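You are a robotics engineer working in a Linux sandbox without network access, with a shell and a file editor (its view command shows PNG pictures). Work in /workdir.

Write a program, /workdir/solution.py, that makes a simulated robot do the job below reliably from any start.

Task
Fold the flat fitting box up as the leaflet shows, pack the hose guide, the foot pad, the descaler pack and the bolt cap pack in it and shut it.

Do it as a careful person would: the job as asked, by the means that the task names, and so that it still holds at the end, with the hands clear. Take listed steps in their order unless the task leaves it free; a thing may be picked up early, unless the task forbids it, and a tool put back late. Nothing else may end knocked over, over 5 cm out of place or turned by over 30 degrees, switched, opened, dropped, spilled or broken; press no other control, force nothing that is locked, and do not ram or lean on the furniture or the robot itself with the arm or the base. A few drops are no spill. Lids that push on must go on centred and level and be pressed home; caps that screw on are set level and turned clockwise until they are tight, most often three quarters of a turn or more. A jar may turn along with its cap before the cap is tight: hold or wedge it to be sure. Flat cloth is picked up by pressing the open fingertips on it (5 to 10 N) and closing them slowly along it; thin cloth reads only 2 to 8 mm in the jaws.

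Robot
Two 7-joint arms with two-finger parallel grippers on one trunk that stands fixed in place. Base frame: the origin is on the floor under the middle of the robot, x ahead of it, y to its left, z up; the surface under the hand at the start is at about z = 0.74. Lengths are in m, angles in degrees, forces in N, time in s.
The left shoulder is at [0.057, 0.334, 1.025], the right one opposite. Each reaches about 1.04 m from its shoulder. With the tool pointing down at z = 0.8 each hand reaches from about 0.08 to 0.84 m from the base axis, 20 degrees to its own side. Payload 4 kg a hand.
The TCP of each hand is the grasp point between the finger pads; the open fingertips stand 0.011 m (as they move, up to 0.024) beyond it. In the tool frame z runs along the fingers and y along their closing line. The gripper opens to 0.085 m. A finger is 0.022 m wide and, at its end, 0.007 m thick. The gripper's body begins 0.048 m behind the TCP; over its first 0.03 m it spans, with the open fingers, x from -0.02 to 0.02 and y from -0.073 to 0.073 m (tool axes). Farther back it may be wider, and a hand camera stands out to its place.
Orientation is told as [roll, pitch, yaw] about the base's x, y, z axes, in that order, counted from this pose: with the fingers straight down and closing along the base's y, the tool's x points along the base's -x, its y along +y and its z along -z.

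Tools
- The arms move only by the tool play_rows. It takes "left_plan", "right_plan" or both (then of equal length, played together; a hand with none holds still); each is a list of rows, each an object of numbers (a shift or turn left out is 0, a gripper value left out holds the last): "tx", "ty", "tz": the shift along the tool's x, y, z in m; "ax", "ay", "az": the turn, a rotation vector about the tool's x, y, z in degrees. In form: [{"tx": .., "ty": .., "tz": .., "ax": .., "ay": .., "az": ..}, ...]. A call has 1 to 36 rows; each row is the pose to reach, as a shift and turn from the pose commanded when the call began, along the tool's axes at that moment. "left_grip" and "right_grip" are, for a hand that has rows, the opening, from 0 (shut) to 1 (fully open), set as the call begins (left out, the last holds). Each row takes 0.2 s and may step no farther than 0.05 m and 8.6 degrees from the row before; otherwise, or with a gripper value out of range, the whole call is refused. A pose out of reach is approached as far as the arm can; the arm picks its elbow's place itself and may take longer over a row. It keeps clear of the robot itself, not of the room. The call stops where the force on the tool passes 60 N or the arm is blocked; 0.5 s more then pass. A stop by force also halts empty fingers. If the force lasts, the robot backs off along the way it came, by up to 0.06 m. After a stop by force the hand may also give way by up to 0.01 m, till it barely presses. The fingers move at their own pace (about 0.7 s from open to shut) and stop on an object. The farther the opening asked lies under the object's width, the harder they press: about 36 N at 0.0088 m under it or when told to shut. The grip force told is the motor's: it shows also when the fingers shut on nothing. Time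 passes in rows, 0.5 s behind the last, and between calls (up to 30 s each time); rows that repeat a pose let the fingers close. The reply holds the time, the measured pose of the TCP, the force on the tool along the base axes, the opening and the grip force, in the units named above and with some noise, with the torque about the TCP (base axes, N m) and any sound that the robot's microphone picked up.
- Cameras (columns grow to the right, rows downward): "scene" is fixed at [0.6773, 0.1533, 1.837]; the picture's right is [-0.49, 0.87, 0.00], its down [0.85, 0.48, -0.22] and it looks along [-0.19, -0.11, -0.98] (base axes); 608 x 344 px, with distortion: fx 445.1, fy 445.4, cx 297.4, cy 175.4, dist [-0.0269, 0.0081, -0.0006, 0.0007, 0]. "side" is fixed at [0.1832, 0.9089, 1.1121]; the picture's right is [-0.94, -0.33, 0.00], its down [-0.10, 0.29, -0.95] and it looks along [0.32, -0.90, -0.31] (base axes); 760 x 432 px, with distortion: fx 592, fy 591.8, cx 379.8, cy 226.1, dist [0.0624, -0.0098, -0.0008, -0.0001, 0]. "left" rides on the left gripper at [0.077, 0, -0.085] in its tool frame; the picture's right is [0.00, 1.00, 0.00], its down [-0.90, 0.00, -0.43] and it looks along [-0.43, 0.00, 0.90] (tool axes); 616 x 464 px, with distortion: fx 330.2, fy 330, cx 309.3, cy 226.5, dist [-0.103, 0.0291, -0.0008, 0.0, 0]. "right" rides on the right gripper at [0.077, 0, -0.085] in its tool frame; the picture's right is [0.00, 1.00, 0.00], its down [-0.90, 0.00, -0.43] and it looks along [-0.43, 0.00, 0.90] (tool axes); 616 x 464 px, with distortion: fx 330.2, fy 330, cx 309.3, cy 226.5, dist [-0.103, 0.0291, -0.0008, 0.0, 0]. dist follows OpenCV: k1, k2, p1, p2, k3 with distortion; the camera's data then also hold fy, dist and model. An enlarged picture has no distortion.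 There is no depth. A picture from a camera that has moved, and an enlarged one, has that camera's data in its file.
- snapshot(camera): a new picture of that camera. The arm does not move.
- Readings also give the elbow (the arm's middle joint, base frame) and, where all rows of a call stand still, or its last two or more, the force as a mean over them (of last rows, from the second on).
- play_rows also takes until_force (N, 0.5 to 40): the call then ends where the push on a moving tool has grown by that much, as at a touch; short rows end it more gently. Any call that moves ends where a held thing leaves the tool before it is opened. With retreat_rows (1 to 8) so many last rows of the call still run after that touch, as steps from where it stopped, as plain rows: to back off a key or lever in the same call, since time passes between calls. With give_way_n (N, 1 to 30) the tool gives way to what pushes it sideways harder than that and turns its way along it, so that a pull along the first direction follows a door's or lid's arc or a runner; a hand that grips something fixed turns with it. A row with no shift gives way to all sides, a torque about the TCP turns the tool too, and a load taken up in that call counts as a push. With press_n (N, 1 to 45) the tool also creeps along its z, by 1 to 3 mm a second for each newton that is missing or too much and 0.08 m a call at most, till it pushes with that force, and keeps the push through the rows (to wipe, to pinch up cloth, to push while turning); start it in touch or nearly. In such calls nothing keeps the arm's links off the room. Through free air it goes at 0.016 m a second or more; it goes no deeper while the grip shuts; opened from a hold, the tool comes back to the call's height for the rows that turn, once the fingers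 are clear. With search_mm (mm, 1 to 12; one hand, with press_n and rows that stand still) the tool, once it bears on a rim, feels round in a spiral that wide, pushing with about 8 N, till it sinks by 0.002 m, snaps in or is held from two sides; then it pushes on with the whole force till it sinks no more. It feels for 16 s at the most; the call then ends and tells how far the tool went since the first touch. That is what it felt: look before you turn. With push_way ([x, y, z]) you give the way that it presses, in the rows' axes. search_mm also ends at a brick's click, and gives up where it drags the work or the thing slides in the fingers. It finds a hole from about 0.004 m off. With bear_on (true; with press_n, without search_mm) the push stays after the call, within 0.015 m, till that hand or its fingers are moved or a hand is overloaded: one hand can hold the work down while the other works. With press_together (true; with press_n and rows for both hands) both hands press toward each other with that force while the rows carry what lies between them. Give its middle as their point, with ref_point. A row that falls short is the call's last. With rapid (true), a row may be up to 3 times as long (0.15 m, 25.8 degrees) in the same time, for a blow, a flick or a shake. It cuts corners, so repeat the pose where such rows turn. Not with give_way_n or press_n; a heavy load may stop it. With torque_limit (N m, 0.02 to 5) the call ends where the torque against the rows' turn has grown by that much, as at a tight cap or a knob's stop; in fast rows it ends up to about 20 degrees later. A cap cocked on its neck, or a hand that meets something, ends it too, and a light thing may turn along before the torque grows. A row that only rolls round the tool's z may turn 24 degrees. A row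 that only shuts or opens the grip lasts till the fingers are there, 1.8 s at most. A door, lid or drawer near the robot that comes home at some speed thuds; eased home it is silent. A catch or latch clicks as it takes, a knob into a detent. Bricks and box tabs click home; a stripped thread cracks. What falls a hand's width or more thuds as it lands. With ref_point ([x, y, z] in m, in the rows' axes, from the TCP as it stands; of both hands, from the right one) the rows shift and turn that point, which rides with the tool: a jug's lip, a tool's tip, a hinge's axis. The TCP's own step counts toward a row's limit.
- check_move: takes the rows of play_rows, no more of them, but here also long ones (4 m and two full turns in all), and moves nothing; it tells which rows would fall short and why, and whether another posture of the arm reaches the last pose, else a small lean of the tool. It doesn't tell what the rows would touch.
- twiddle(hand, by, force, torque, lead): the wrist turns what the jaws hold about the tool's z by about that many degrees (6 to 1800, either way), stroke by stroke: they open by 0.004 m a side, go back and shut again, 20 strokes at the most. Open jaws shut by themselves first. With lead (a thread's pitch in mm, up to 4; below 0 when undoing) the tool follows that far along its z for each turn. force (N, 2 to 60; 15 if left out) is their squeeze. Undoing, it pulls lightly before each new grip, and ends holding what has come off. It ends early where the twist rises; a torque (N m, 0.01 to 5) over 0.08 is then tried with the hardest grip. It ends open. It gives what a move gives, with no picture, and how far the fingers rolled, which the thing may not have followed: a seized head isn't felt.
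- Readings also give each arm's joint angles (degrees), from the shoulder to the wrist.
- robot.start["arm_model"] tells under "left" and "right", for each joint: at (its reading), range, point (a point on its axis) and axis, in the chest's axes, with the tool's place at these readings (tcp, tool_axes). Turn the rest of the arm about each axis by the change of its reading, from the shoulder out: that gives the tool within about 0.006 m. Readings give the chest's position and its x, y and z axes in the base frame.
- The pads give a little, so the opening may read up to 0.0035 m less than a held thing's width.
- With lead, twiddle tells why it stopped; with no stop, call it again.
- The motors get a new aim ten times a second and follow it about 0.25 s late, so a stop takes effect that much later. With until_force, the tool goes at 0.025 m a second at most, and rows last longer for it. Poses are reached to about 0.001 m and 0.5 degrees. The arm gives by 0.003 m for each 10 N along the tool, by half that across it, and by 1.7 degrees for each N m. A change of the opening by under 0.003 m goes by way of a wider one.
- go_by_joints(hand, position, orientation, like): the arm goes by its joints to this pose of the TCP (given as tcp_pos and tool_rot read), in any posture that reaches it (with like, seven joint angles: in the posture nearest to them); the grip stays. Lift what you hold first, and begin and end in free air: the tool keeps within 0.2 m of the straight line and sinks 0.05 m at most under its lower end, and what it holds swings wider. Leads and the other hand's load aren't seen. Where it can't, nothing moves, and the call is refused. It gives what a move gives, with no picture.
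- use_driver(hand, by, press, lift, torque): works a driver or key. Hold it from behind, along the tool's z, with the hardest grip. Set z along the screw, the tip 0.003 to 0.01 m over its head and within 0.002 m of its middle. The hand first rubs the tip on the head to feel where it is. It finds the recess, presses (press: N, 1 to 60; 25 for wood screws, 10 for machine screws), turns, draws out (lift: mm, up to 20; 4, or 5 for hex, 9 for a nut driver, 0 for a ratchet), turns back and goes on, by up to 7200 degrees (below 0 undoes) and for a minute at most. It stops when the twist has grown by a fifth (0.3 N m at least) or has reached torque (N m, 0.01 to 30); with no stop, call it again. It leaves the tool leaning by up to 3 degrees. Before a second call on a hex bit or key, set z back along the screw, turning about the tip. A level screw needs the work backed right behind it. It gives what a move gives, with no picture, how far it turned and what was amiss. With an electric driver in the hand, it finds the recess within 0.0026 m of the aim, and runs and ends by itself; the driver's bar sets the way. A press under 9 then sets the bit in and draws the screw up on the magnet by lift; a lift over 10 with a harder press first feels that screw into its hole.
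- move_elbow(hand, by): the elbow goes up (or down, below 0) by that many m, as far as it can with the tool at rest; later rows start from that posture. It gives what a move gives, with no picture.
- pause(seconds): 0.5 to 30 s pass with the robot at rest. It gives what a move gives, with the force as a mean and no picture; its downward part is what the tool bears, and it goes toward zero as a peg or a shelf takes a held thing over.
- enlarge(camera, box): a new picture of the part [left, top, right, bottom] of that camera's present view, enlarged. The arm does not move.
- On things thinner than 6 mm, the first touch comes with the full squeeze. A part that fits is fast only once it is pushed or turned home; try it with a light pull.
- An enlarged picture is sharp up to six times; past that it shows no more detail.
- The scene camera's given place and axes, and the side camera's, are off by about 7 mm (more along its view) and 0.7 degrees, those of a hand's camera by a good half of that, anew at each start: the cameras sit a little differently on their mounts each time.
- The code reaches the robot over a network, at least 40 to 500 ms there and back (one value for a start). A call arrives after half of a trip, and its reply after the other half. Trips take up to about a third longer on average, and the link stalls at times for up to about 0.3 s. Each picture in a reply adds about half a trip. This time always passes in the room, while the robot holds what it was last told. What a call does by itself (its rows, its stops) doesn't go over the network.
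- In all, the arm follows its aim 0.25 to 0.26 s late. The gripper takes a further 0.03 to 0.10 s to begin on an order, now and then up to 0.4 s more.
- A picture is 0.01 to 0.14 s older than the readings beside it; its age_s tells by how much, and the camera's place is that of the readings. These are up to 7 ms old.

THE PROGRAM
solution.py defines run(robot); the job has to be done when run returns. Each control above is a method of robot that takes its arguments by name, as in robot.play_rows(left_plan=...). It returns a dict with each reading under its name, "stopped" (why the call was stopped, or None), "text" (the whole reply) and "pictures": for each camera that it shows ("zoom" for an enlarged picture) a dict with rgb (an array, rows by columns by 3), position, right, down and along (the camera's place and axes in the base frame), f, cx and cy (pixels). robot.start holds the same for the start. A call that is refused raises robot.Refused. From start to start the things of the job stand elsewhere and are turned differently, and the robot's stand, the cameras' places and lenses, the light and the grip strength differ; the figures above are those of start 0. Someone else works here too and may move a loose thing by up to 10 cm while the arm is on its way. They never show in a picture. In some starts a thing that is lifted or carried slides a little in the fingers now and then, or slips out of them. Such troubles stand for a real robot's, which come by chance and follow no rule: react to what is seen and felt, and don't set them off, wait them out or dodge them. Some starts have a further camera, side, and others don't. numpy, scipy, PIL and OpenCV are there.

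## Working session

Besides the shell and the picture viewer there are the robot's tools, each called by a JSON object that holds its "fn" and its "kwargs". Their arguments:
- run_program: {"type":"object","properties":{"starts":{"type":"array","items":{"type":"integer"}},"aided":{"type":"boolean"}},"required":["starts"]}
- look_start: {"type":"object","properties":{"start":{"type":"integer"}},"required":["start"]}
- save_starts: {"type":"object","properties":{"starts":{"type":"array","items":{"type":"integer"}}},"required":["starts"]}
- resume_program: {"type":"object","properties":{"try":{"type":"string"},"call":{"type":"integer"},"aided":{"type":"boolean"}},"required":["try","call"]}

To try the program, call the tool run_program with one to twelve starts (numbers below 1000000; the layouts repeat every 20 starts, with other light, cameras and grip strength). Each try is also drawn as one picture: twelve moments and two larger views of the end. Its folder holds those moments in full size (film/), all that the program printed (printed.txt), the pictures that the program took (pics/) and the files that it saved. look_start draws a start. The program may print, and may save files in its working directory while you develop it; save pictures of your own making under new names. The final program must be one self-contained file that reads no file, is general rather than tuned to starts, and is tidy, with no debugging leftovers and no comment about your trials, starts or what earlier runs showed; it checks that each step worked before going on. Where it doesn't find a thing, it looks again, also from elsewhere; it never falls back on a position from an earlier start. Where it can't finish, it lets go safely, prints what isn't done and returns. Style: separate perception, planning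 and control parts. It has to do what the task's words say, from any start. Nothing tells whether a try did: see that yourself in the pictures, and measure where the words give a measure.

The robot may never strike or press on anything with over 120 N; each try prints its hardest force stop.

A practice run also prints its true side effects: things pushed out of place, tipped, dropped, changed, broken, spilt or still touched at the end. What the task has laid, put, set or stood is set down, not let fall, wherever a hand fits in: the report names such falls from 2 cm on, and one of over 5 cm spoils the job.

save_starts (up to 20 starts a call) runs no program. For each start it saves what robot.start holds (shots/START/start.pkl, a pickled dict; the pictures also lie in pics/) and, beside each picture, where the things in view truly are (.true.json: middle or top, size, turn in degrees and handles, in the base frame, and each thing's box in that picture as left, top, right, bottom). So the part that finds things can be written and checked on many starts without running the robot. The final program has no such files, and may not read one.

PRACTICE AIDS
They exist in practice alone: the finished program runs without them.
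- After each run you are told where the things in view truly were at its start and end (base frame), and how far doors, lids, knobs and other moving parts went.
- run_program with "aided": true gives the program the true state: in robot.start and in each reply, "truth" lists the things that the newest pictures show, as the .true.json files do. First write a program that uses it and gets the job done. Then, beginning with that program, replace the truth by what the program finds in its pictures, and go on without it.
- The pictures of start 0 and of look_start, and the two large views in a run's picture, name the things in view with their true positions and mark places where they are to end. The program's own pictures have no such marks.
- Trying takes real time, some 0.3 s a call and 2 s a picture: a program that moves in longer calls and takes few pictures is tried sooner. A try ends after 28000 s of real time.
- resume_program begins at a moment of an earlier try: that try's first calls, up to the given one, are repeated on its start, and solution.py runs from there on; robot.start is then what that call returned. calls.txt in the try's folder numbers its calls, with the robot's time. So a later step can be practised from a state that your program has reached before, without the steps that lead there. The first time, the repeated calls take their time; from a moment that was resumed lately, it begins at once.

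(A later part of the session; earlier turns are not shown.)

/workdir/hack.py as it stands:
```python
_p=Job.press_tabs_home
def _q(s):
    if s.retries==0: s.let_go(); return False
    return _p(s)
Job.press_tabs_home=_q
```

```bash
cd /workdir; cat src/a_geometry.py src/b_things.py src/e_control.py
```

```text
"""Folds the flat fitting box, packs four parts into it and shuts it.

Lengths are in mm, angles in degrees, forces in N. The box frame has its origin under the
middle of the box's floor; u points away from the robot, v toward the front wall, z up.

Parts of this file: geometry, the things of the job, perception, planning, control, the job.
"""
import re
from collections import namedtuple
from functools import partial

import cv2
import numpy as np
from scipy.spatial.transform import Rotation

# ======================================================================== geometry

LEFT, RIGHT = 'left', 'right'
HANDS = (LEFT, RIGHT)
X, Y, Z = np.eye(3)
TOOL_DOWN = np.diag([-1.0, 1.0, -1.0])
OPEN = 85.0
WRIST_TO_TCP = 310.0


class Trouble(Exception):
    """A step did not have the effect that it should have."""


def vec(*values):
    return np.array(values, float)


def sin(angle):
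    return np.sin(np.radians(angle))


def cos(angle):
    return np.cos(np.radians(angle))


def bearing(y, x):
    return np.degrees(np.arctan2(y, x))


def length(vector, **options):
    return np.linalg.norm(vector, **options)


def wrapped(angle, lowest=-180.0, period=360.0):
    return (angle - lowest) % period + lowest


def turn(rotation_vector):
    return cv2.Rodrigues(np.radians(np.asarray(rotation_vector, float)))[0]


def frame(rotation, origin):
    matrix = np.eye(4)
    matrix[:3, :3], matrix[:3, 3] = rotation, origin
    return matrix


def turn_about(point, rotation_vector):
    rotation = turn(rotation_vector)
    return frame(rotation, point - rotation @ point)


def carry(matrix, points):
    return np.asarray(points, float) @ matrix[:3, :3].T + matrix[:3, 3]


def gap(a, b):
    """Distance and angle between two frames."""
    cosine = (np.trace(a[:3, :3].T @ b[:3, :3]) - 1) / 2
    return length(a[:3, 3] - b[:3, 3]), np.degrees(np.arccos(np.clip(cosine, -1, 1)))


def rim_of(outline, spacing):
    """Points spread along a flat outline, and the outward direction at each."""
    corners = np.c_[outline, np.zeros(len(outline))]
    sides = np.roll(corners, -1, axis=0) - corners
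    sense = np.sign(np.cross(corners, sides)[:, 2].sum())
    ends = np.cumsum(length(sides, axis=1))
    ways = np.arange(spacing / 2, ends[-1], spacing)
    on = np.searchsorted(ends, ways)
    along = sides[on] / length(sides[on], axis=1, keepdims=True)
    return corners[on] + sides[on] - along * (ends[on] - ways)[:, None], sense * np.cross(along, Z)


def tip(opening=0.0, side=0):
    """The end of a pad's face (side 1 or -1), or the middle between both, in the tool frame."""
    return vec(0, side * opening / 2, np.sqrt(57.5 ** 2 - (opening / 2 - 5.7) ** 2) - 33.7)


def tip_ball(opening, side):
    """The middle of the 7 mm thick end of one finger, in the tool frame."""
    return tip(opening, side) + vec(0, side * 3.5, -3.5)


class Aim:
    """A pose of the tool: where one of its points is, its yaw, and which way its top leans."""

    def __init__(self, place, yaw, lean=(0, 0), point=None):
        self.place, self.yaw, self.lean = np.array(place, float), float(yaw), vec(*lean[:2], 0)
        self.point = tip() if point is None else np.array(point, float)
        self.axes = turn(vec(-self.lean[1], self.lean[0], 0)) @ turn(Z * self.yaw) @ TOOL_DOWN
        self.frame = frame(self.axes, self.place - self.axes @ self.point)

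    @staticmethod
    def of(tool, near_yaw, point):
        up = -tool[:3, 2]
        aside = length(up[:2])
        lean = vec(up[0], up[1], 0) / max(aside, 1e-9) * bearing(aside, up[2])
        level = turn(np.cross(Z, lean)).T @ tool[:3, :3] @ TOOL_DOWN
        yaw = wrapped(bearing(level[1, 0], level[0, 0]), near_yaw - 180)
        return Aim(carry(tool, point), yaw, lean, point)

    def plus(self, shift):
        return Aim(self.place + shift, self.yaw, self.lean, self.point)

    def toward(self, other, share):
        place = carry(self.frame, other.point)
        return Aim(place + (other.place - place) * share, self.yaw + (other.yaw - self.yaw) * share,
                   self.lean + (other.lean - self.lean) * share, other.point)


# ======================================================================== the things of the job

CARD = 3.0
FAR, NEAR = 1, -1
END = {FAR: 'far', NEAR: 'near'}

Panel = namedtuple('Panel', 'parent hinge out reach outline')


def _panels():
    """The blank's panels as they lie flat, each after the panel that it hangs on."""
    def mirrored(half):
        return half + [(-u, v) for u, v in reversed(half)]

    def panel(parent, hinge, out, reach, outline):
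        return Panel(parent, vec(*hinge, CARD / 2), out, reach, np.array(outline, float))

    panels = {
        'floor': panel(None, (0, 0), Y, 0, mirrored([(89, -81.5), (89, 81.5)])),
        'front': panel('floor', (0, 81.5), Y, 53, mirrored([(90, 81.5), (90, 134.5)])),
        'ridge': panel('front', (0, 134.5), Y, 6.9, mirrored([(88, 134.5), (88, 141.4)])),
        'inner': panel('ridge', (0, 141.4), Y, 50.1, mirrored(
            [(86, 141.4), (83, 191.5), (65, 191.5), (65, 194.5), (31, 194.5), (31, 191.5)])),
        'back': panel('floor', (0, -81.5), -Y, 53.1, mirrored([(89, -81.5), (89, -134.6)])),
        'lid': panel('back', (0, -134.6), -Y, 153, mirrored([(85, -134.6), (85, -287.6)])),
        'flap': panel('lid', (0, -287.6), -Y, 45.4, mirrored([(80, -287.6), (68, -333)])),
    }
    side = [(89, -79), (142, -79), (142, 79), (89, 79)]
    ear = [(91.5, 78), (140, 78), (140, 118), (130, 138), (91.5, 138)]
    wing = [(84.5, -142), (93.5, -143.6), (101.5, -149.6), (111.5, -159.6), (120.5, -174.6),
            (129.5, -191), (129.5, -264), (84.5, -281)]
    for su, end in END.items():
        panels[f'{end} side'] = panel('floor', (su * 89, 0), su * X, 53, [(su * u, v) for u, v in side])
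        panels[f'{end} wing'] = panel('lid', (su * 84.5, 0), su * X, 45, [(su * u, v) for u, v in wing])
        for sv, which in ((1, 'front'), (-1, 'back')):
            panels[f'{end} {which} ear'] = panel(f'{end} side', (0, sv * 78), sv * Y, 60,
                                                 [(su * u, sv * v) for u, v in ear])
    return panels


PANELS = _panels()


class Box:
    """Where the box stands and how far each of its panels is folded."""

    def __init__(self, centre, yaw, folds=None):
        self.centre, self.yaw = np.array(centre, float), float(yaw)
        self.folds = dict(folds or dict.fromkeys(PANELS, 0.0))
        self.axes = turn(Z * self.yaw)

    def world(self, points):
        return self.centre + np.asarray(points, float) @ self.axes.T

    def local(self, points):
        return (points - self.centre) @ self.axes

    def aim(self, place, yaw, lean=(0, 0), point=None):
        return Aim(self.world(place), self.yaw + yaw, self.axes @ vec(*lean[:2], 0), point)

    def folded(self, folds):
        return Box(self.centre, self.yaw, {**self.folds, **folds})

    def frames(self):
        """For each panel, the frame that takes it from the flat blank to its place in the room."""
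        frames = {None: frame(self.axes, self.centre)}
        for name, panel in PANELS.items():
            axis = vec(panel.out[1], -panel.out[0], 0)
            frames[name] = frames[panel.parent] @ turn_about(panel.hinge, axis * self.folds[name])
        return np.array([frames[name] for name in PANELS])

    def rim(self, spacing=15):
        """Points of the room along the edges of all panels."""
        return np.vstack([carry(panel_frame, rim_of(panel.outline, spacing)[0] + Z * CARD / 2)
                          for panel_frame, panel in zip(self.frames(), PANELS.values())])

    def surrounds(self, point):
        return bool(np.all(np.abs(self.local(point)[:2]) < (89, 81)))


PART_HEIGHT = 17.0

# A part is gripped at `grip`, across its `width`, along the direction `across` of its own frame.
# It looks the same when turned by `period`.
Part = namedtuple('Part', 'colour outline period grip across width slot')
Spot = namedtuple('Spot', 'centre yaw')


def _arc(radius, first, last, count, centre_y=0.0):
    return [(radius * cos(a), centre_y + radius * sin(a)) for a in np.linspace(first, last, count)]


def _oblong(long, wide):
    return np.array([(long, -wide), (long, wide), (-long, wide), (-long, -wide)]) / 2


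def _horseshoe():
    foot = [(-31, -20.5), (-32.6, -20.5), (-32.6, -25.5), (-19.2, -25.5), (-19.2, -20.5), (-20.6, -20.5)]
    return np.array(_arc(31, 0, 180, 10, -5.5) + foot + _arc(20.6, 180, 0, 10, -5.5)
                    + [(-x, y) for x, y in reversed(foot)])


PARTS = {
    'hose guide': Part('grey', _horseshoe(), 360, vec(0, -5.5, 0), 0, 62, (27, 30)),
    'foot pad': Part('black', np.array(_arc(23.5, 0, 345, 24)), 1, vec(0, 0, 0), None, 47, (32, -34)),
    'descaler pack': Part('green', _oblong(66, 42), 180, vec(0, 0, 0), 90, 42, (-37, -32)),
    'bolt cap pack': Part('blue', _oblong(52, 38), 180, vec(0, 0, 0), 90, 38, (-39, 34)),
}


def placed(part, spot):
    """Points along the top edge of a part that lies at a spot."""
    return spot.centre + rim_of(part.outline, 4)[0] @ turn(Z * spot.yaw).T + Z * PART_HEIGHT


# ======================================================================== control

GIVE = 0.62     # mm that an arm gives for each newton at the fingertips


class Rig:
    """Moves the arms along lists of aims and keeps track of their readings."""

    def __init__(self, robot):
        self.robot = robot
        self.tool, self.force, self.opening, self.joints, self.elbow = {}, {}, {}, {}, {}
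        self.heard = ''
        self.read(robot.start)
        self.aim = {hand: Aim.of(self.tool[hand], 0, tip()) for hand in HANDS}
        self._left_over = {}
        chest = frame(np.array(robot.start['chest axes']).T, 1000 * np.array(robot.start['chest position']))
        self.shoulder = {hand: carry(chest, 1000 * np.array(robot.start['arm_model'][hand]['point'][1]))
                         for hand in HANDS}

    def read(self, reply, use_mean=True):
        for hand in HANDS:
            rotation = Rotation.from_euler('xyz', reply[f'{hand}_tool_rot'], degrees=True).as_matrix()
            self.tool[hand] = frame(rotation @ TOOL_DOWN, 1000 * np.array(reply[f'{hand}_tcp_pos']))
            mean = reply.get(f'{hand}_mean force') if use_mean else None
            self.force[hand] = np.array(reply[f'{hand}_wrist_force'] if mean is None else mean)
            self.opening[hand] = 1000 * reply[f'{hand}_gripper_width']
            self.joints[hand] = np.array(reply[f'{hand}_joint angles'])
            self.elbow[hand] = 1000 * np.array(reply[f'{hand}_elbow'])
        self.heard += ' '.join(re.findall(r'heard:.*', reply['text']))
        return reply

    def where(self, hand, point=None):
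        """The measured place of a point of the tool; by default, of the one last aimed with."""
        return carry(self.tool[hand], self.aim[hand].point if point is None else point)

    def here(self, hand):
        return Aim.of(self.tool[hand], self.aim[hand].yaw, self.aim[hand].point)

    def _unloaded(self, hand):
        """Where the tool would be without the load on it, which is where it is told to be."""
        load = self.force[hand]
        return self.here(hand).plus(-GIVE * load * (length(load) > 2))

    def pause(self, seconds):
        self.read(self.robot.pause(seconds=seconds))

    def take_posture(self, hand, aim, joints):
        orientation = Rotation.from_matrix(aim.axes @ TOOL_DOWN).as_euler('xyz', degrees=True)
        try:
            self.read(self.robot.go_by_joints(hand=hand, position=list(aim.frame[:3, 3] / 1000),
                                              orientation=list(orientation), like=list(joints)))
        except self.robot.Refused:
            return False
        self.aim[hand] = Aim.of(self.tool[hand], aim.yaw, tip())
        return True

    def move(self, paths, step=45, grip=None, rest=0, way=None, **options):
        """Takes each hand along its aims. Tells why it stopped early, or None."""
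        rows = self._rows(paths, step, rest)
        grip = grip or {}
        while any(rows.values()):
            played, stopped = self._play({h: r[:36] for h, r in rows.items()}, grip, way, options)
            if stopped:
                return stopped
            rows, grip = {hand: aims[played:] for hand, aims in rows.items()}, {}
        if rest and not options:
            for hand in paths:
                self._true_up(hand)
        return None

    def go(self, paths, laden=False, **options):
        """Like move, where nothing should stop the hands. Only a laden hand has anything to lose."""
        stopped = self.move(paths, **options)
        options.pop('grip', None)
        for _ in range(6):
            if stopped and 'left the tool' in stopped and not laden:
                stopped = self.move({hand: self._left_over[hand] for hand in paths}, **options)
        if stopped:
            raise Trouble(f'a move was stopped: {stopped}')

    def press(self, hand, way, force, rows=8, shift=0, **options):
        """Pushes along a direction of the room until the hand bears with that force."""
        self.move({hand: [self.aim[hand].plus(shift)] * rows}, way=way, press_n=force, **options)

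    def relax(self, hand, rise=0):
        """Ends a push: takes the load off the hand where it is, and lifts it."""
        aim = self.aim[hand]
        self.aim[hand] = aim.plus(Z * (self._unloaded(hand).place - aim.place)[2])
        self.go({hand: self.here(hand).plus(Z * rise)}, step=20, rest=2)

    def _true_up(self, hand):
        """At rest in free air the readings tell where the arm is told to be."""
        distance, angle = gap(self.aim[hand].frame, self.tool[hand])
        if length(self.force[hand]) < 1.5 and angle > 1.0:
            self.aim[hand] = self.here(hand)
        elif length(self.force[hand]) < 1.5 and distance > 1.5:
            self.aim[hand] = self.aim[hand].plus(self.where(hand) - self.aim[hand].place)

    def _rows(self, paths, step, rest):
        paths = {hand: path if isinstance(path, list) else [path] for hand, path in paths.items()}
        legs = max(map(len, paths.values()))
        paths = {hand: [self.aim[hand]] + path + path[-1:] * (legs - len(path)) for hand, path in paths.items()}
        rows = {hand: [] for hand in paths}
        for leg in range(legs):
            count = 1 + int(max(abs(path[leg].yaw - path[leg + 1].yaw) for path in paths.values()) / 90)
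            while True:
                cut = {hand: [path[leg].toward(path[leg + 1], k / count) for k in range(count + 1)]
                       for hand, path in paths.items()}
                excess = max(max(np.divide(gap(a.frame, b.frame), (step, 8.3)))
                             for aims in cut.values() for a, b in zip(aims, aims[1:]))
                if excess <= 1.001:
                    break
                count = max(count + 1, int(count * excess))
            for hand in rows:
                rows[hand] += cut[hand][1:]
        return {hand: aims + aims[-1:] * rest for hand, aims in rows.items()}

    def _play(self, rows, grip, way, options):
        call = dict(options)
        for hand, aims in rows.items():
            back = np.linalg.inv(self.aim[hand].frame)
            call[f'{hand}_plan'] = [self._row(back @ aim.frame) for aim in aims]
            if hand in grip:
                call[f'{hand}_grip'] = float(np.clip(grip[hand] / OPEN, 0, 1))
            if way is not None:
                call['push_way'] = [float(value) for value in back[:3, :3] @ way]
        stopped = self.read(self.robot.play_rows(**call), use_mean=way is None)['stopped']
        played = len(aims)
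        named = re.search(r'row (\d+)', stopped or '')
        if named:
            played = min(played, int(named.group(1)))
        self._left_over = {hand: aims[played - 1:] for hand, aims in rows.items()}
        for hand, aims in rows.items():
            before, self.aim[hand] = ([self.aim[hand]] + aims)[played - 1:played + 1]
            self._follow_up(hand, before, stopped, way)
        return played, stopped

    def _follow_up(self, hand, before, stopped, way):
        """Works out the pose that the arm is now told to hold, since the next rows count from it."""
        aim, unloaded = self.aim[hand], self._unloaded(hand)
        if stopped and "on the row's line" in stopped:
            line = aim.frame[:3, 3] - before.frame[:3, 3]
            gone = unloaded.frame[:3, 3] - before.frame[:3, 3]
            self.aim[hand] = before.toward(aim, gone @ line / (line @ line) if line @ line > 1e-3 else 1)
        elif way is not None and not stopped:
            self.aim[hand] = aim.plus(way * ((unloaded.frame - aim.frame)[:3, 3] @ way))
        elif stopped or gap(aim.frame, unloaded.frame)[0] > 12:
            self.aim[hand] = unloaded

    @staticmethod
    def _row(step):
        rotation = Rotation.from_matrix(step[:3, :3]).as_rotvec(degrees=True)
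        return dict(zip(('tx', 'ty', 'tz', 'ax', 'ay', 'az'), map(float, [*step[:3, 3] / 1000, *rotation])))
```

```bash
cd /workdir; cat src/d_planning.py src/z_dev.py
```

```text
# ======================================================================== planning

OWN_SIDE = {LEFT: 1, RIGHT: -1}
ARM_REACH = 712.0       # from the shoulder to the wrist, with some reserve
TRAVEL = 125.0          # a height of the fingertips that clears all panels but the raised lid


class Reach:
    """Chooses among plans by what the arms can reach."""

    def __init__(self, shoulder):
        self.shoulder = shoulder

    def stretch(self, hand, aims):
        return max(length(carry(aim.frame, -Z * WRIST_TO_TCP) - self.shoulder[hand]) for aim in aims)

    def choose(self, hand, options, aims_of):
        """The first option whose aims are all within reach, or else the one that comes nearest."""
        return min(options, key=lambda option: max(ARM_REACH, self.stretch(hand, aims_of(option))))


def upright(angle):
    """The direction in the v-z plane at an angle from v."""
    return vec(0, cos(angle), sin(angle))


def touching(box, place, normal, yaw, lean):
    """The shut fingers' end laid against a surface."""
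    aim = box.aim(place, yaw, lean, tip() - 3 * Z)
    across = np.abs(aim.axes.T @ box.axes @ normal)
    return aim.plus(box.axes @ normal * (3 + 8 * across[0] + 4 * across[1]))


class EdgeFold:
    """Aims for folding a panel that lies flat: an open finger lifts its edge, the shut fingers crease it."""

    def __init__(self, box, name, along, yaw):
        panel = PANELS[name]
        self.box, self.yaw, self.out, self.reach = box, yaw, panel.out, panel.reach
        self.hinge = panel.hinge + along * np.abs(np.cross(panel.out, Z))
        self.outer_finger = np.sign(turn(Z * yaw) @ Y @ panel.out)
        self.crease_point = tip_ball(0, -self.outer_finger)

    def open_at(self, beyond, height, lean=3):
        """The outer finger's pad so far beyond the flat panel's edge."""
        place = self.hinge + self.out * (self.reach + beyond) + Z * (height - CARD / 2)
        return self.box.aim(place, self.yaw, self.out * lean, tip(OPEN, self.outer_finger))

    def lifting(self, start, top=62):
        """The arc of the caught edge, from the aim that presses on it."""
        return [start.plus(self.box.axes @ (Z * self.reach * sin(a)
                                            - self.out * (self.reach * (1 - cos(a)) + 1.5 * np.radians(a))))
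                for a in np.linspace(0, top, 6)[1:]]

    def letting_go(self):
        return [self.open_at(-10, self.reach, 5), self.open_at(6, self.reach - 5, 5),
                self.open_at(8, self.reach + 25, 5)]

    def shut_at(self, angle, leans, lap=9):
        """The shut fingers behind the panel at this angle, leaning outward and sideways."""
        outward, sideways = leans
        along = self.out * cos(angle) + Z * sin(angle)
        behind = self.out * sin(angle) - Z * cos(angle)
        if angle + outward < 90:
            place = (along * self.reach + behind * CARD / 2 + (self.out * cos(outward) - Z * sin(outward)) * 4
                     - (self.out * sin(outward) + Z * cos(outward)) * lap)
        else:
            place = along * (self.reach - lap) + behind * 5.5
        corner = 9 * sin(length(sideways)) * max(0, -cos(angle))
        return self.box.aim(self.hinge + place + Z * corner, self.yaw, self.out * outward + sideways,
                            self.crease_point)

    def hooking(self, angle, leans):
        """From above, down beside the sprung edge, then behind it."""
        first = self.shut_at(angle, leans)
        beside = first.plus(self.box.axes @ self.out * 9)
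        return [beside.plus(Z * 55), beside, first]

    def angle_at(self, place, leans):
        """The angle of the panel if the crease point is at this place of the room."""
        offset = self.box.local(place) - self.hinge
        out, up = offset @ self.out, offset[2] - 9 * sin(length(leans[1]))
        return bearing(up, out) + np.degrees(np.arcsin(5.5 / np.hypot(out, up)))


def ear_sweep(box, su, sv, side_angle, yaw, lean):
    """A function that gives the shut fingers' aim behind an ear at any angle of it."""
    def behind(angle, rise=0):
        height = 10 + 10 * max(0, sin(angle))
        hinge = vec(su * (89 + height / np.tan(np.radians(side_angle))), sv * 78, height + rise)
        along = Y * sv * cos(angle) - X * su * sin(angle)
        normal = X * su * cos(angle) + Y * sv * sin(angle)
        axes = turn(Z * yaw)
        half = 11 * abs(normal @ axes[:, 0]) + 6 * abs(normal @ axes[:, 1]) + 1.5
        return box.aim(hinge + along * 43 + normal * half, yaw, Y * sv * lean + X * su * 3 * cos(angle))
    return behind


class FrontRoll:
    """The left hand's aims for raising the front wall and rolling its inner wall over the ears."""
    YAW, OPENING, AT_U = 180, 46, 52

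    def __init__(self, box):
        self.box = box
        self.front, self.bend = box.folds['front'], box.folds['ridge'] + box.folds['inner']
        self.creased = self.bend > 52

    def _ridge(self, front, kink=12):
        return vec(self.AT_U, 81.5, CARD / 2) + 53 * upright(front) + 6.9 * upright(front + kink)

    def _shut_at(self, front, bend):
        inner = EdgeFold(self.box, 'inner', self.AT_U, self.YAW)
        inner.hinge, inner.reach = self._ridge(front, max(0, min(12, bend - self.bend))), 53.1
        return inner.shut_at(front + bend, (25, 0 * X), lap=12)

    def hooking(self):
        """From above, down beyond the sprung edge, then under it."""
        first = self._shut_at(self.front, self.bend - 7)
        beside = first.plus(self.box.axes @ Y * 14)
        return [beside.plus(self.box.axes @ vec(0, 20, 55)), beside, first]

    def raising(self):
        if self.creased:
            return [self._shut_at(self.front + 3, self.bend + 4), self._shut_at(self.front + 10, self.bend + 15)]
        stages = [(self.front, 2), (self.front + 4, 9)]
        stages += [(front, 15) for front in (12, 22, 35, 50, 65) if front > self.front + 8]
        return [self._shut_at(front, self.bend + more) for front, more in stages]

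    def rolling(self):
        """With the fingers apart, the inner one takes the inner wall over the ears and down.

        An inner wall that was creased before no longer pulls the front wall upright; the outer finger does that.
        """
        if self.creased:
            stages = [(self.front + 10, self.front + self.bend + 27, 25), (55, 160, 25), (58, 176, 25), (72, 180, 25),
                      (90, 184, 22), (98, 195, 14), (96, 210, 6)]
        else:
            stages = [(78, 90 + self.bend, 20), (88, 98 + self.bend, 20), (90, 145, 15), (88, 165, 10), (87, 180, 10),
                      (87, 195, 8), (88, 210, 4)]
        return [self.box.aim(self._ridge(front) + 38 * upright(slope) + 5.5 * upright(slope - 90), self.YAW, Y * lean,
                             tip_ball(self.OPENING, 1)) for front, slope, lean in stages + [(89, 222, 0)]]

    def pinching(self):
        """Pairs of an aim and a grip that close the fingers round the folded wall."""
        return [(self.box.aim((self.AT_U, v, z), self.YAW, point=tip(max(9, grip))), grip)
                for v, z, grip in ((75, 28, 34), (76, 25, 22), (77, 24, 12), (78, 25, 0))]


def on_lid(box, u, slope, past, bend, yaw, lean, kink=6, clear=0):
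    """The shut fingers on the outside of the lid, which points at `slope` from v.

    They lie `past` its front corner on the flap, which is bent by `bend`, or before it if below 0.
    """
    back = min(90, 180 - slope - kink)
    corner = vec(u, -81.5, 1.5) + 53.1 * upright(180 - back) + 153 * upright(slope)
    normal = upright(slope + 90 - np.clip(past / 8 + 0.5, 0, 1) * bend)
    place = corner + past * upright(slope - bend * (past > 0)) + normal * (CARD / 2 + clear)
    return touching(box, place, normal, yaw, lean)


def lid_raising(box, flap):
    """The right hand's ways under the flap, up with the lid and back wall, and away again."""
    def under_flap(slope, bend=80, clear=0):
        return on_lid(box, 0, slope, 17, bend, -180, -Y * 40, min(10, (180 - slope) * 0.4), clear)

    start = under_flap(180, flap, 10)
    return ([start.plus(Z * 70 - start.axes[:, 2] * 50), start.plus(-start.axes[:, 2] * 50), start],
            [under_flap(180, flap + 8), under_flap(178, 72)]
            + [under_flap(slope) for slope in (175, 170, 160, 150, 140, 130, 120, 110, 100, 90, 85, 78)],
            [under_flap(slope) for slope in (90, 105, 120, 135)] + [under_flap(135, clear=30)])


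class LidClosing:
    """The right hand's aims for bringing the lid over and tucking its flap in."""
    AT_U = -35

    def __init__(self, box, flap):
        self.box, self.flap = box, flap

    def _path(self, stages):
        return [on_lid(self.box, self.AT_U, slope, past, self.flap + 1 if bend is None else bend, yaw,
                       Y * lean_v - X * lean_u) for slope, past, bend, yaw, lean_v, lean_u in stages]

    def behind(self, slope):
        start = self._path([(min(165, slope + 20), -15, None, -35, -50, 5)])[0]
        return [start.plus(self.box.axes @ vec(0, -60, 130)), start.plus(self.box.axes @ vec(0, -45, 35)), start]

    def standing_up(self):
        """Up to the vertical, then low on the lid to set the back wall against the ears."""
        return self._path([(145, -18, None, -35, -50, 5), (130, -18, None, -30, -48, 5), (115, -18, None, -20, -45, 5),
                           (100, -18, None, -10, -40, 5), (92, -60, None, 0, -40, 8), (85, -100, None, 0, -38, 10),
                           (75, -98, None, 0, -32, 12)])

    def coming_over(self):
        return self._path([(62, -88, None, 0, -22, 18), (54, -60, None, 0, -12, 22), (47, -35, None, 0, -5, 25),
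                           (42, -8, None, 0, 0, 30)])

    def tucking(self, lean_v):
        bend = self.flap
        return self._path([(42, 5, bend + 1, 0, min(0, lean_v), 30), (42, 15, bend + 3, 0, min(0, lean_v), 30),
                           (42, 28, bend + 5, 0, min(0, lean_v), 30), (39, 28, max(78, bend + 10), 0, lean_v - 4, 32)]
                          + [(slope, 28, bend, 0, lean_v, 35)
                             for slope, bend in ((33, 92), (27, 104), (21, 110), (17, 110), (13.5, 106))])

    def on_top(self, height):
        return self.box.aim((self.AT_U, 45, height), 0, -X * 35)


GRIP_HEIGHT = 4.5       # of the fingertips over a part's underside
CARRY_LOW, CARRY_HIGH = 42.0, 80.0

Grasp = namedtuple('Grasp', 'aim opening room')


def room_for_hand(aim, opening, obstacles):
    """How far the hand stays from some points as it comes straight down to an aim."""
    x, y, z = carry(np.linalg.inv(aim.frame), obstacles).T
    blocks = [(0, -11, 11, opening / 2 + 7), (38, -18, 18, opening / 2 + 22), (55, -20, 20, opening / 4 + 52),
              (80, -38, 38, 73), (80, 0, 100, 24), (125, -48, 100, 48)]
    return min(np.max([low - x, x - high, np.abs(y) - half], axis=0)[aim.point[2] - z >= height].min(initial=99)
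               for height, low, high, half in blocks)


def grasp_for(name, hand, spot, box, obstacles):
    """The grip on a part where it lies: as wide open and with as little turn of the wrist as there is room for."""
    part = PARTS[name]
    place = spot.centre + turn(Z * spot.yaw) @ part.grip + Z * GRIP_HEIGHT
    easiest = box.yaw + OWN_SIDE[hand] * 100
    if part.across is None:
        yaws = box.yaw + np.arange(-180, 181, 15)
    else:
        yaws = spot.yaw + part.across - 90 + 180 * np.arange(-3, 3)
    yaws = sorted((yaw for yaw in yaws if abs(yaw - easiest) <= 115), key=lambda yaw: abs(yaw - easiest))
    aims = [Aim(place, yaw, point=tip(part.width)) for yaw in yaws]
    grasps = [Grasp(aim, opening, room_for_hand(aim, opening, obstacles))
              for opening in (min(OPEN, part.width + 24), part.width + 14, part.width + 8) for aim in aims]
    return max(grasps, key=lambda grasp: min(grasp.room, 4))


def setting_down(name, hand, spot, grip, box):
    """The aim that stands a part, gripped with the aim `grip`, in its place in the box."""
    part = PARTS[name]
    yaw = box.yaw + 90 * OWN_SIDE[hand]
    off_centre = turn(Z * (spot.yaw + yaw - grip.yaw)) @ part.grip
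    return Aim(box.world((*part.slot, CARD + GRIP_HEIGHT)) + off_centre, yaw, point=grip.point)


def way_to_box(hand, start, goal, box):
    """From over a part's place to over its place in the box: low, and on the near side of the raised lid."""
    def at(u, v, height, yaw):
        return box.aim((u, v, height), yaw, point=goal.point)

    (u, v, _), (goal_u, goal_v, _) = box.local(start.place), box.local(goal.place)
    if box.surrounds(start.place):
        return [at(goal_u, goal_v, CARRY_LOW, goal.yaw - box.yaw)]
    if hand == LEFT and v > 135:
        way = [at(goal_u, 150, CARRY_LOW, 90), at(goal_u, 135, CARRY_HIGH, 90)]
    elif hand == LEFT or v > -90:
        way = [at(u, v, CARRY_HIGH, start.yaw - box.yaw)]
    else:
        way = [at(-148, -90, CARRY_LOW, -15), at(-148, -40, CARRY_HIGH, -15)]
        if u > -100 or v < -330:
            way = [at(u, min(v, -385), CARRY_LOW, start.yaw - box.yaw), at(-120, -385, CARRY_LOW, -20),
                   at(-148, -330, CARRY_LOW, -15)] + way
    return way + [at(goal_u, goal_v, CARRY_HIGH, goal.yaw - box.yaw)]


def way_over(start, goal, box):
    """From one aim to another, over the raised lid if it stands between them or near."""
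    rim = box.local(box.rim())
    tall = rim[rim[:, 2] > 80]
    ends = box.local(np.array([start.place, goal.place]))
    if not len(tall) or ends[:, 1].min() > tall[:, 1].max() + 110 or ends[:, 1].max() < tall[:, 1].min() - 110:
        return [goal]
    return [aim.plus(Z * max(0, tall[:, 2].max() + 30 - end[2])) for aim, end in zip((start, goal), ends)] + [goal]


import pickle, sys, time, os, traceback
np.set_printoptions(suppress=True, linewidth=200)
def log(*a):
    with open('log.txt', 'a') as f: f.write(' '.join(str(x) for x in a) + '\n')
def print(*a): log('PRINT', *a); sys.stdout.write(' '.join(str(x) for x in a) + '\n')
TRUE_NAMES = {'front wall': 'front', 'wall top': 'ridge', 'inner wall': 'inner', 'back wall': 'back', 'lid': 'lid', 'lid flap': 'flap'}
for _a, _b in (('right', 'near'), ('left', 'far')):
    TRUE_NAMES.update({f'{_a} side': f'{_b} side', f'{_a} lid wing': f'{_b} wing', f'{_a} front ear': f'{_b} front ear', f'{_a} back ear': f'{_b} back ear'})
SHORT = lambda n: ''.join(w[0] for w in n.split()) if ' ' in n else n
class Spy:
    def __init__(s, robot): s.r, s.calls, s.truth, s.fresh, s.t, s.nv, s.nl = robot, 0, {}, set(), 0, 0, 0
    def __getattr__(s, k):
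        f = getattr(s.r, k)
        if k in ('start', 'Refused'): return f
        def call(**a):
            s.calls += 1
            try: r = f(**a)
            except s.r.Refused as e: log(s.calls, 'REFUSED', k, e); raise
            if 't' in r: s.t = r['t']
            if k not in ('snapshot', 'enlarge'): s.fresh = set()
            else:
                for t in r.get('truth') or []:
                    n = t['name'].replace('flat fitting box ', ''); o = s.truth.get(n)
                    if o and n in (*PARTS, 'flat fitting box') and length(np.subtract(o['centre'], t['centre'])) > .015: log('     MOVED', n, o['centre'], t['centre'], o['yaw'], t['yaw'])
                    s.truth[n] = t; s.fresh.add(n)
            for l in r['text'].split('\n'):
                if 'left_tcp_pos' in r and not re.match(r'(left|right)[_ ]|t:|chest', l): log('     >>', l[:130])
            return r
        return call
def caller(*skip):
    f = sys._getframe(2)
    while f.f_code.co_name in skip: f = f.f_back
    return f'{f.f_code.co_name}:{f.f_lineno}'
_play0 = Rig._play
def _play(s, rows, grip, way, options):
    out = _play0(s, rows, grip, way, options)
    box = JOB.box or Box((0, 0, 0), 0); o = f"{s.robot.calls} {s.robot.t:.0f}s {caller('move', 'go', 'press', 'travel', 'relax')}"
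    for h in rows:
        d, a = gap(rows[h][-1].frame, s.tool[h]); lim = np.abs(s.joints[h]) > (172, 123, 172, 142, 172, 114, 172)
        o += f' | {h[0]} {np.round(box.local(s.where(h)), 1)} F{np.round(s.force[h] @ box.axes, 1)} w{s.opening[h]:.0f}'
        if length(s.force[h]) < 2.5 and (d > 6 or a > 2.5) and not options: o += f' SHORT {d:.0f} {a:.0f}'
        if lim.any() or s.joints[h][3] < 12: o += f' LIMIT {s.joints[h]}'
    log(re.sub(r'\[ ', '[', re.sub(' +', ' ', o)))
    return out
Rig._play = _play
_view0 = View.__init__
def _view(s, camera, picture, place, limbs):
    _view0(s, camera, picture, place, limbs)
    s.raw = dict({k: v for k, v in picture.items() if k != 'rgb'}, png=cv2.imencode('.png', picture['rgb'])[1])
View.__init__ = _view
def dump(tag, views, **more):
    os.makedirs('looks', exist_ok=True); n = SPY.nl; SPY.nl += 1
    V = [dict(pic=v.raw, place=v.given[:3, 3], limbs=v.limbs, error=v.camera.error, tint=v.camera.tint) for v in views]
    pickle.dump(dict(tag=tag, views=V, truth=dict(SPY.truth), **more), open(f'looks/{n:03d}.pkl', 'wb')); return n
def box_log(tag, eyes, before, box, views, loose):
    n = dump(tag, views, before=(before.centre, before.yaw, before.folds), box=(box.centre, box.yaw, box.folds), loose=list(loose))
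    o = f'  LOOK {n} {tag} {np.round(box.centre, 1)} {box.yaw:.1f} ag {eyes.finder.agreement(box, views):.2f} ' + ' '.join(f'{SHORT(k)}={box.folds[k]:.0f}' for k in loose)
    b = SPY.truth.get('flat fitting box')
    if b:
        o += f" | err {np.round(box.centre - (b['centre'][0] * 1000, b['centre'][1] * 1000, 749), 1)} {wrapped(box.yaw - b['yaw'] + 180):.1f} tilt {b['tilt']} "
        o += ' '.join(f"{SHORT(m)}={SPY.truth[t]['now']:.0f}" for t, m in TRUE_NAMES.items() if t in SPY.fresh and (m in loose or abs(SPY.truth[t]['now'] - box.folds[m]) > 4))
    log(re.sub(r'\[ ', '[', re.sub(r'(?<=\S) +', ' ', o)))
_track0, _cal0, _top0, _find0 = Eyes.track, Eyes.calibrate, TopView.__init__, TopView.find
def _track(s, box, views, loose):
    try: found = _track0(s, box, views, loose)
    except Trouble: box_log('LOST ' + caller('look'), s, box, box, views, loose); raise
    box_log(caller('look'), s, box, found, views, loose); return found
def _cal(s, box, views, height_doubt):
    try: found = _cal0(s, box, views, height_doubt)
    except Trouble: box_log('LOST calibrate', s, box, box, views, ()); raise
    box_log('calibrate', s, box, found, views, ()); return found
def _top(s, views, middle, reach, cell): _top0(s, views, middle, reach, cell); s.args = (views, middle, reach, cell)
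def _find(s, part, yaw_step, least):
    spot = _find0(s, part, yaw_step, least); name = [n for n in PARTS if PARTS[n] is part][0]
    n = dump('part ' + name, s.args[0], args=s.args[1:], spot=spot and tuple(spot))
    o = f'  PART {n} {name} ' + (f'{np.round(JOB.box.local(spot.centre))} {spot.yaw}' if spot else 'NONE')
    t = SPY.truth.get(name)
    if t: o += f" | true {np.round(JOB.box.local(vec(*t['centre'][:2], t['foot_top_z'][0]) * 1000))} {t['yaw']} tilt {t['tilt']}"
    log(re.sub(r'\[ ', '[', re.sub(r'(?<=\S) +', ' ', o))); return spot
Eyes.track, Eyes.calibrate, TopView.__init__, TopView.find = _track, _cal, _top, _find
class Out(pickle.Pickler):
    def persistent_id(s, o):
        if o is SPY: return 'SPY'
        if isinstance(o, Hold): return [n for n, v in globals().items() if v is o][0]
        if isinstance(o, type) and globals().get(o.__name__) is o: return o.__name__
class In(pickle.Unpickler):
    def persistent_load(s, n): return globals()[n]
RESUME = os.path.exists('/workdir/resume.txt') and open('/workdir/resume.txt').read().split()
def run(robot):
    global JOB, SPY
    SPY = Spy(robot); first = 0; resumed = RESUME and robot.start.get('t', 1) > 0
    if resumed:
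        JOB, SPY.calls, SPY.t = In(open(f'/workdir/runs/{RESUME[0]}/state_{RESUME[1]}.pkl', 'rb')).load(); first = int(RESUME[1])
    else: JOB = Job(SPY)
    if os.path.exists('/workdir/hack.py'): exec(open('/workdir/hack.py').read(), globals())
    for k, step in list(enumerate(JOB.steps()))[first:]:
        if k:
            with open(f'state_{k}.pkl', 'wb') as f: Out(f).dump((JOB, SPY.calls, SPY.t))
        log(f'=== step {k} {step[0]} after call {SPY.calls}')
        try:
            if not JOB.attempt(*step): print('NOT DONE', step[0]); break
        except Exception: log(traceback.format_exc()); raise
        if resumed and len(RESUME) > 2 and k >= int(RESUME[2]): break
    else: print('DONE')
```

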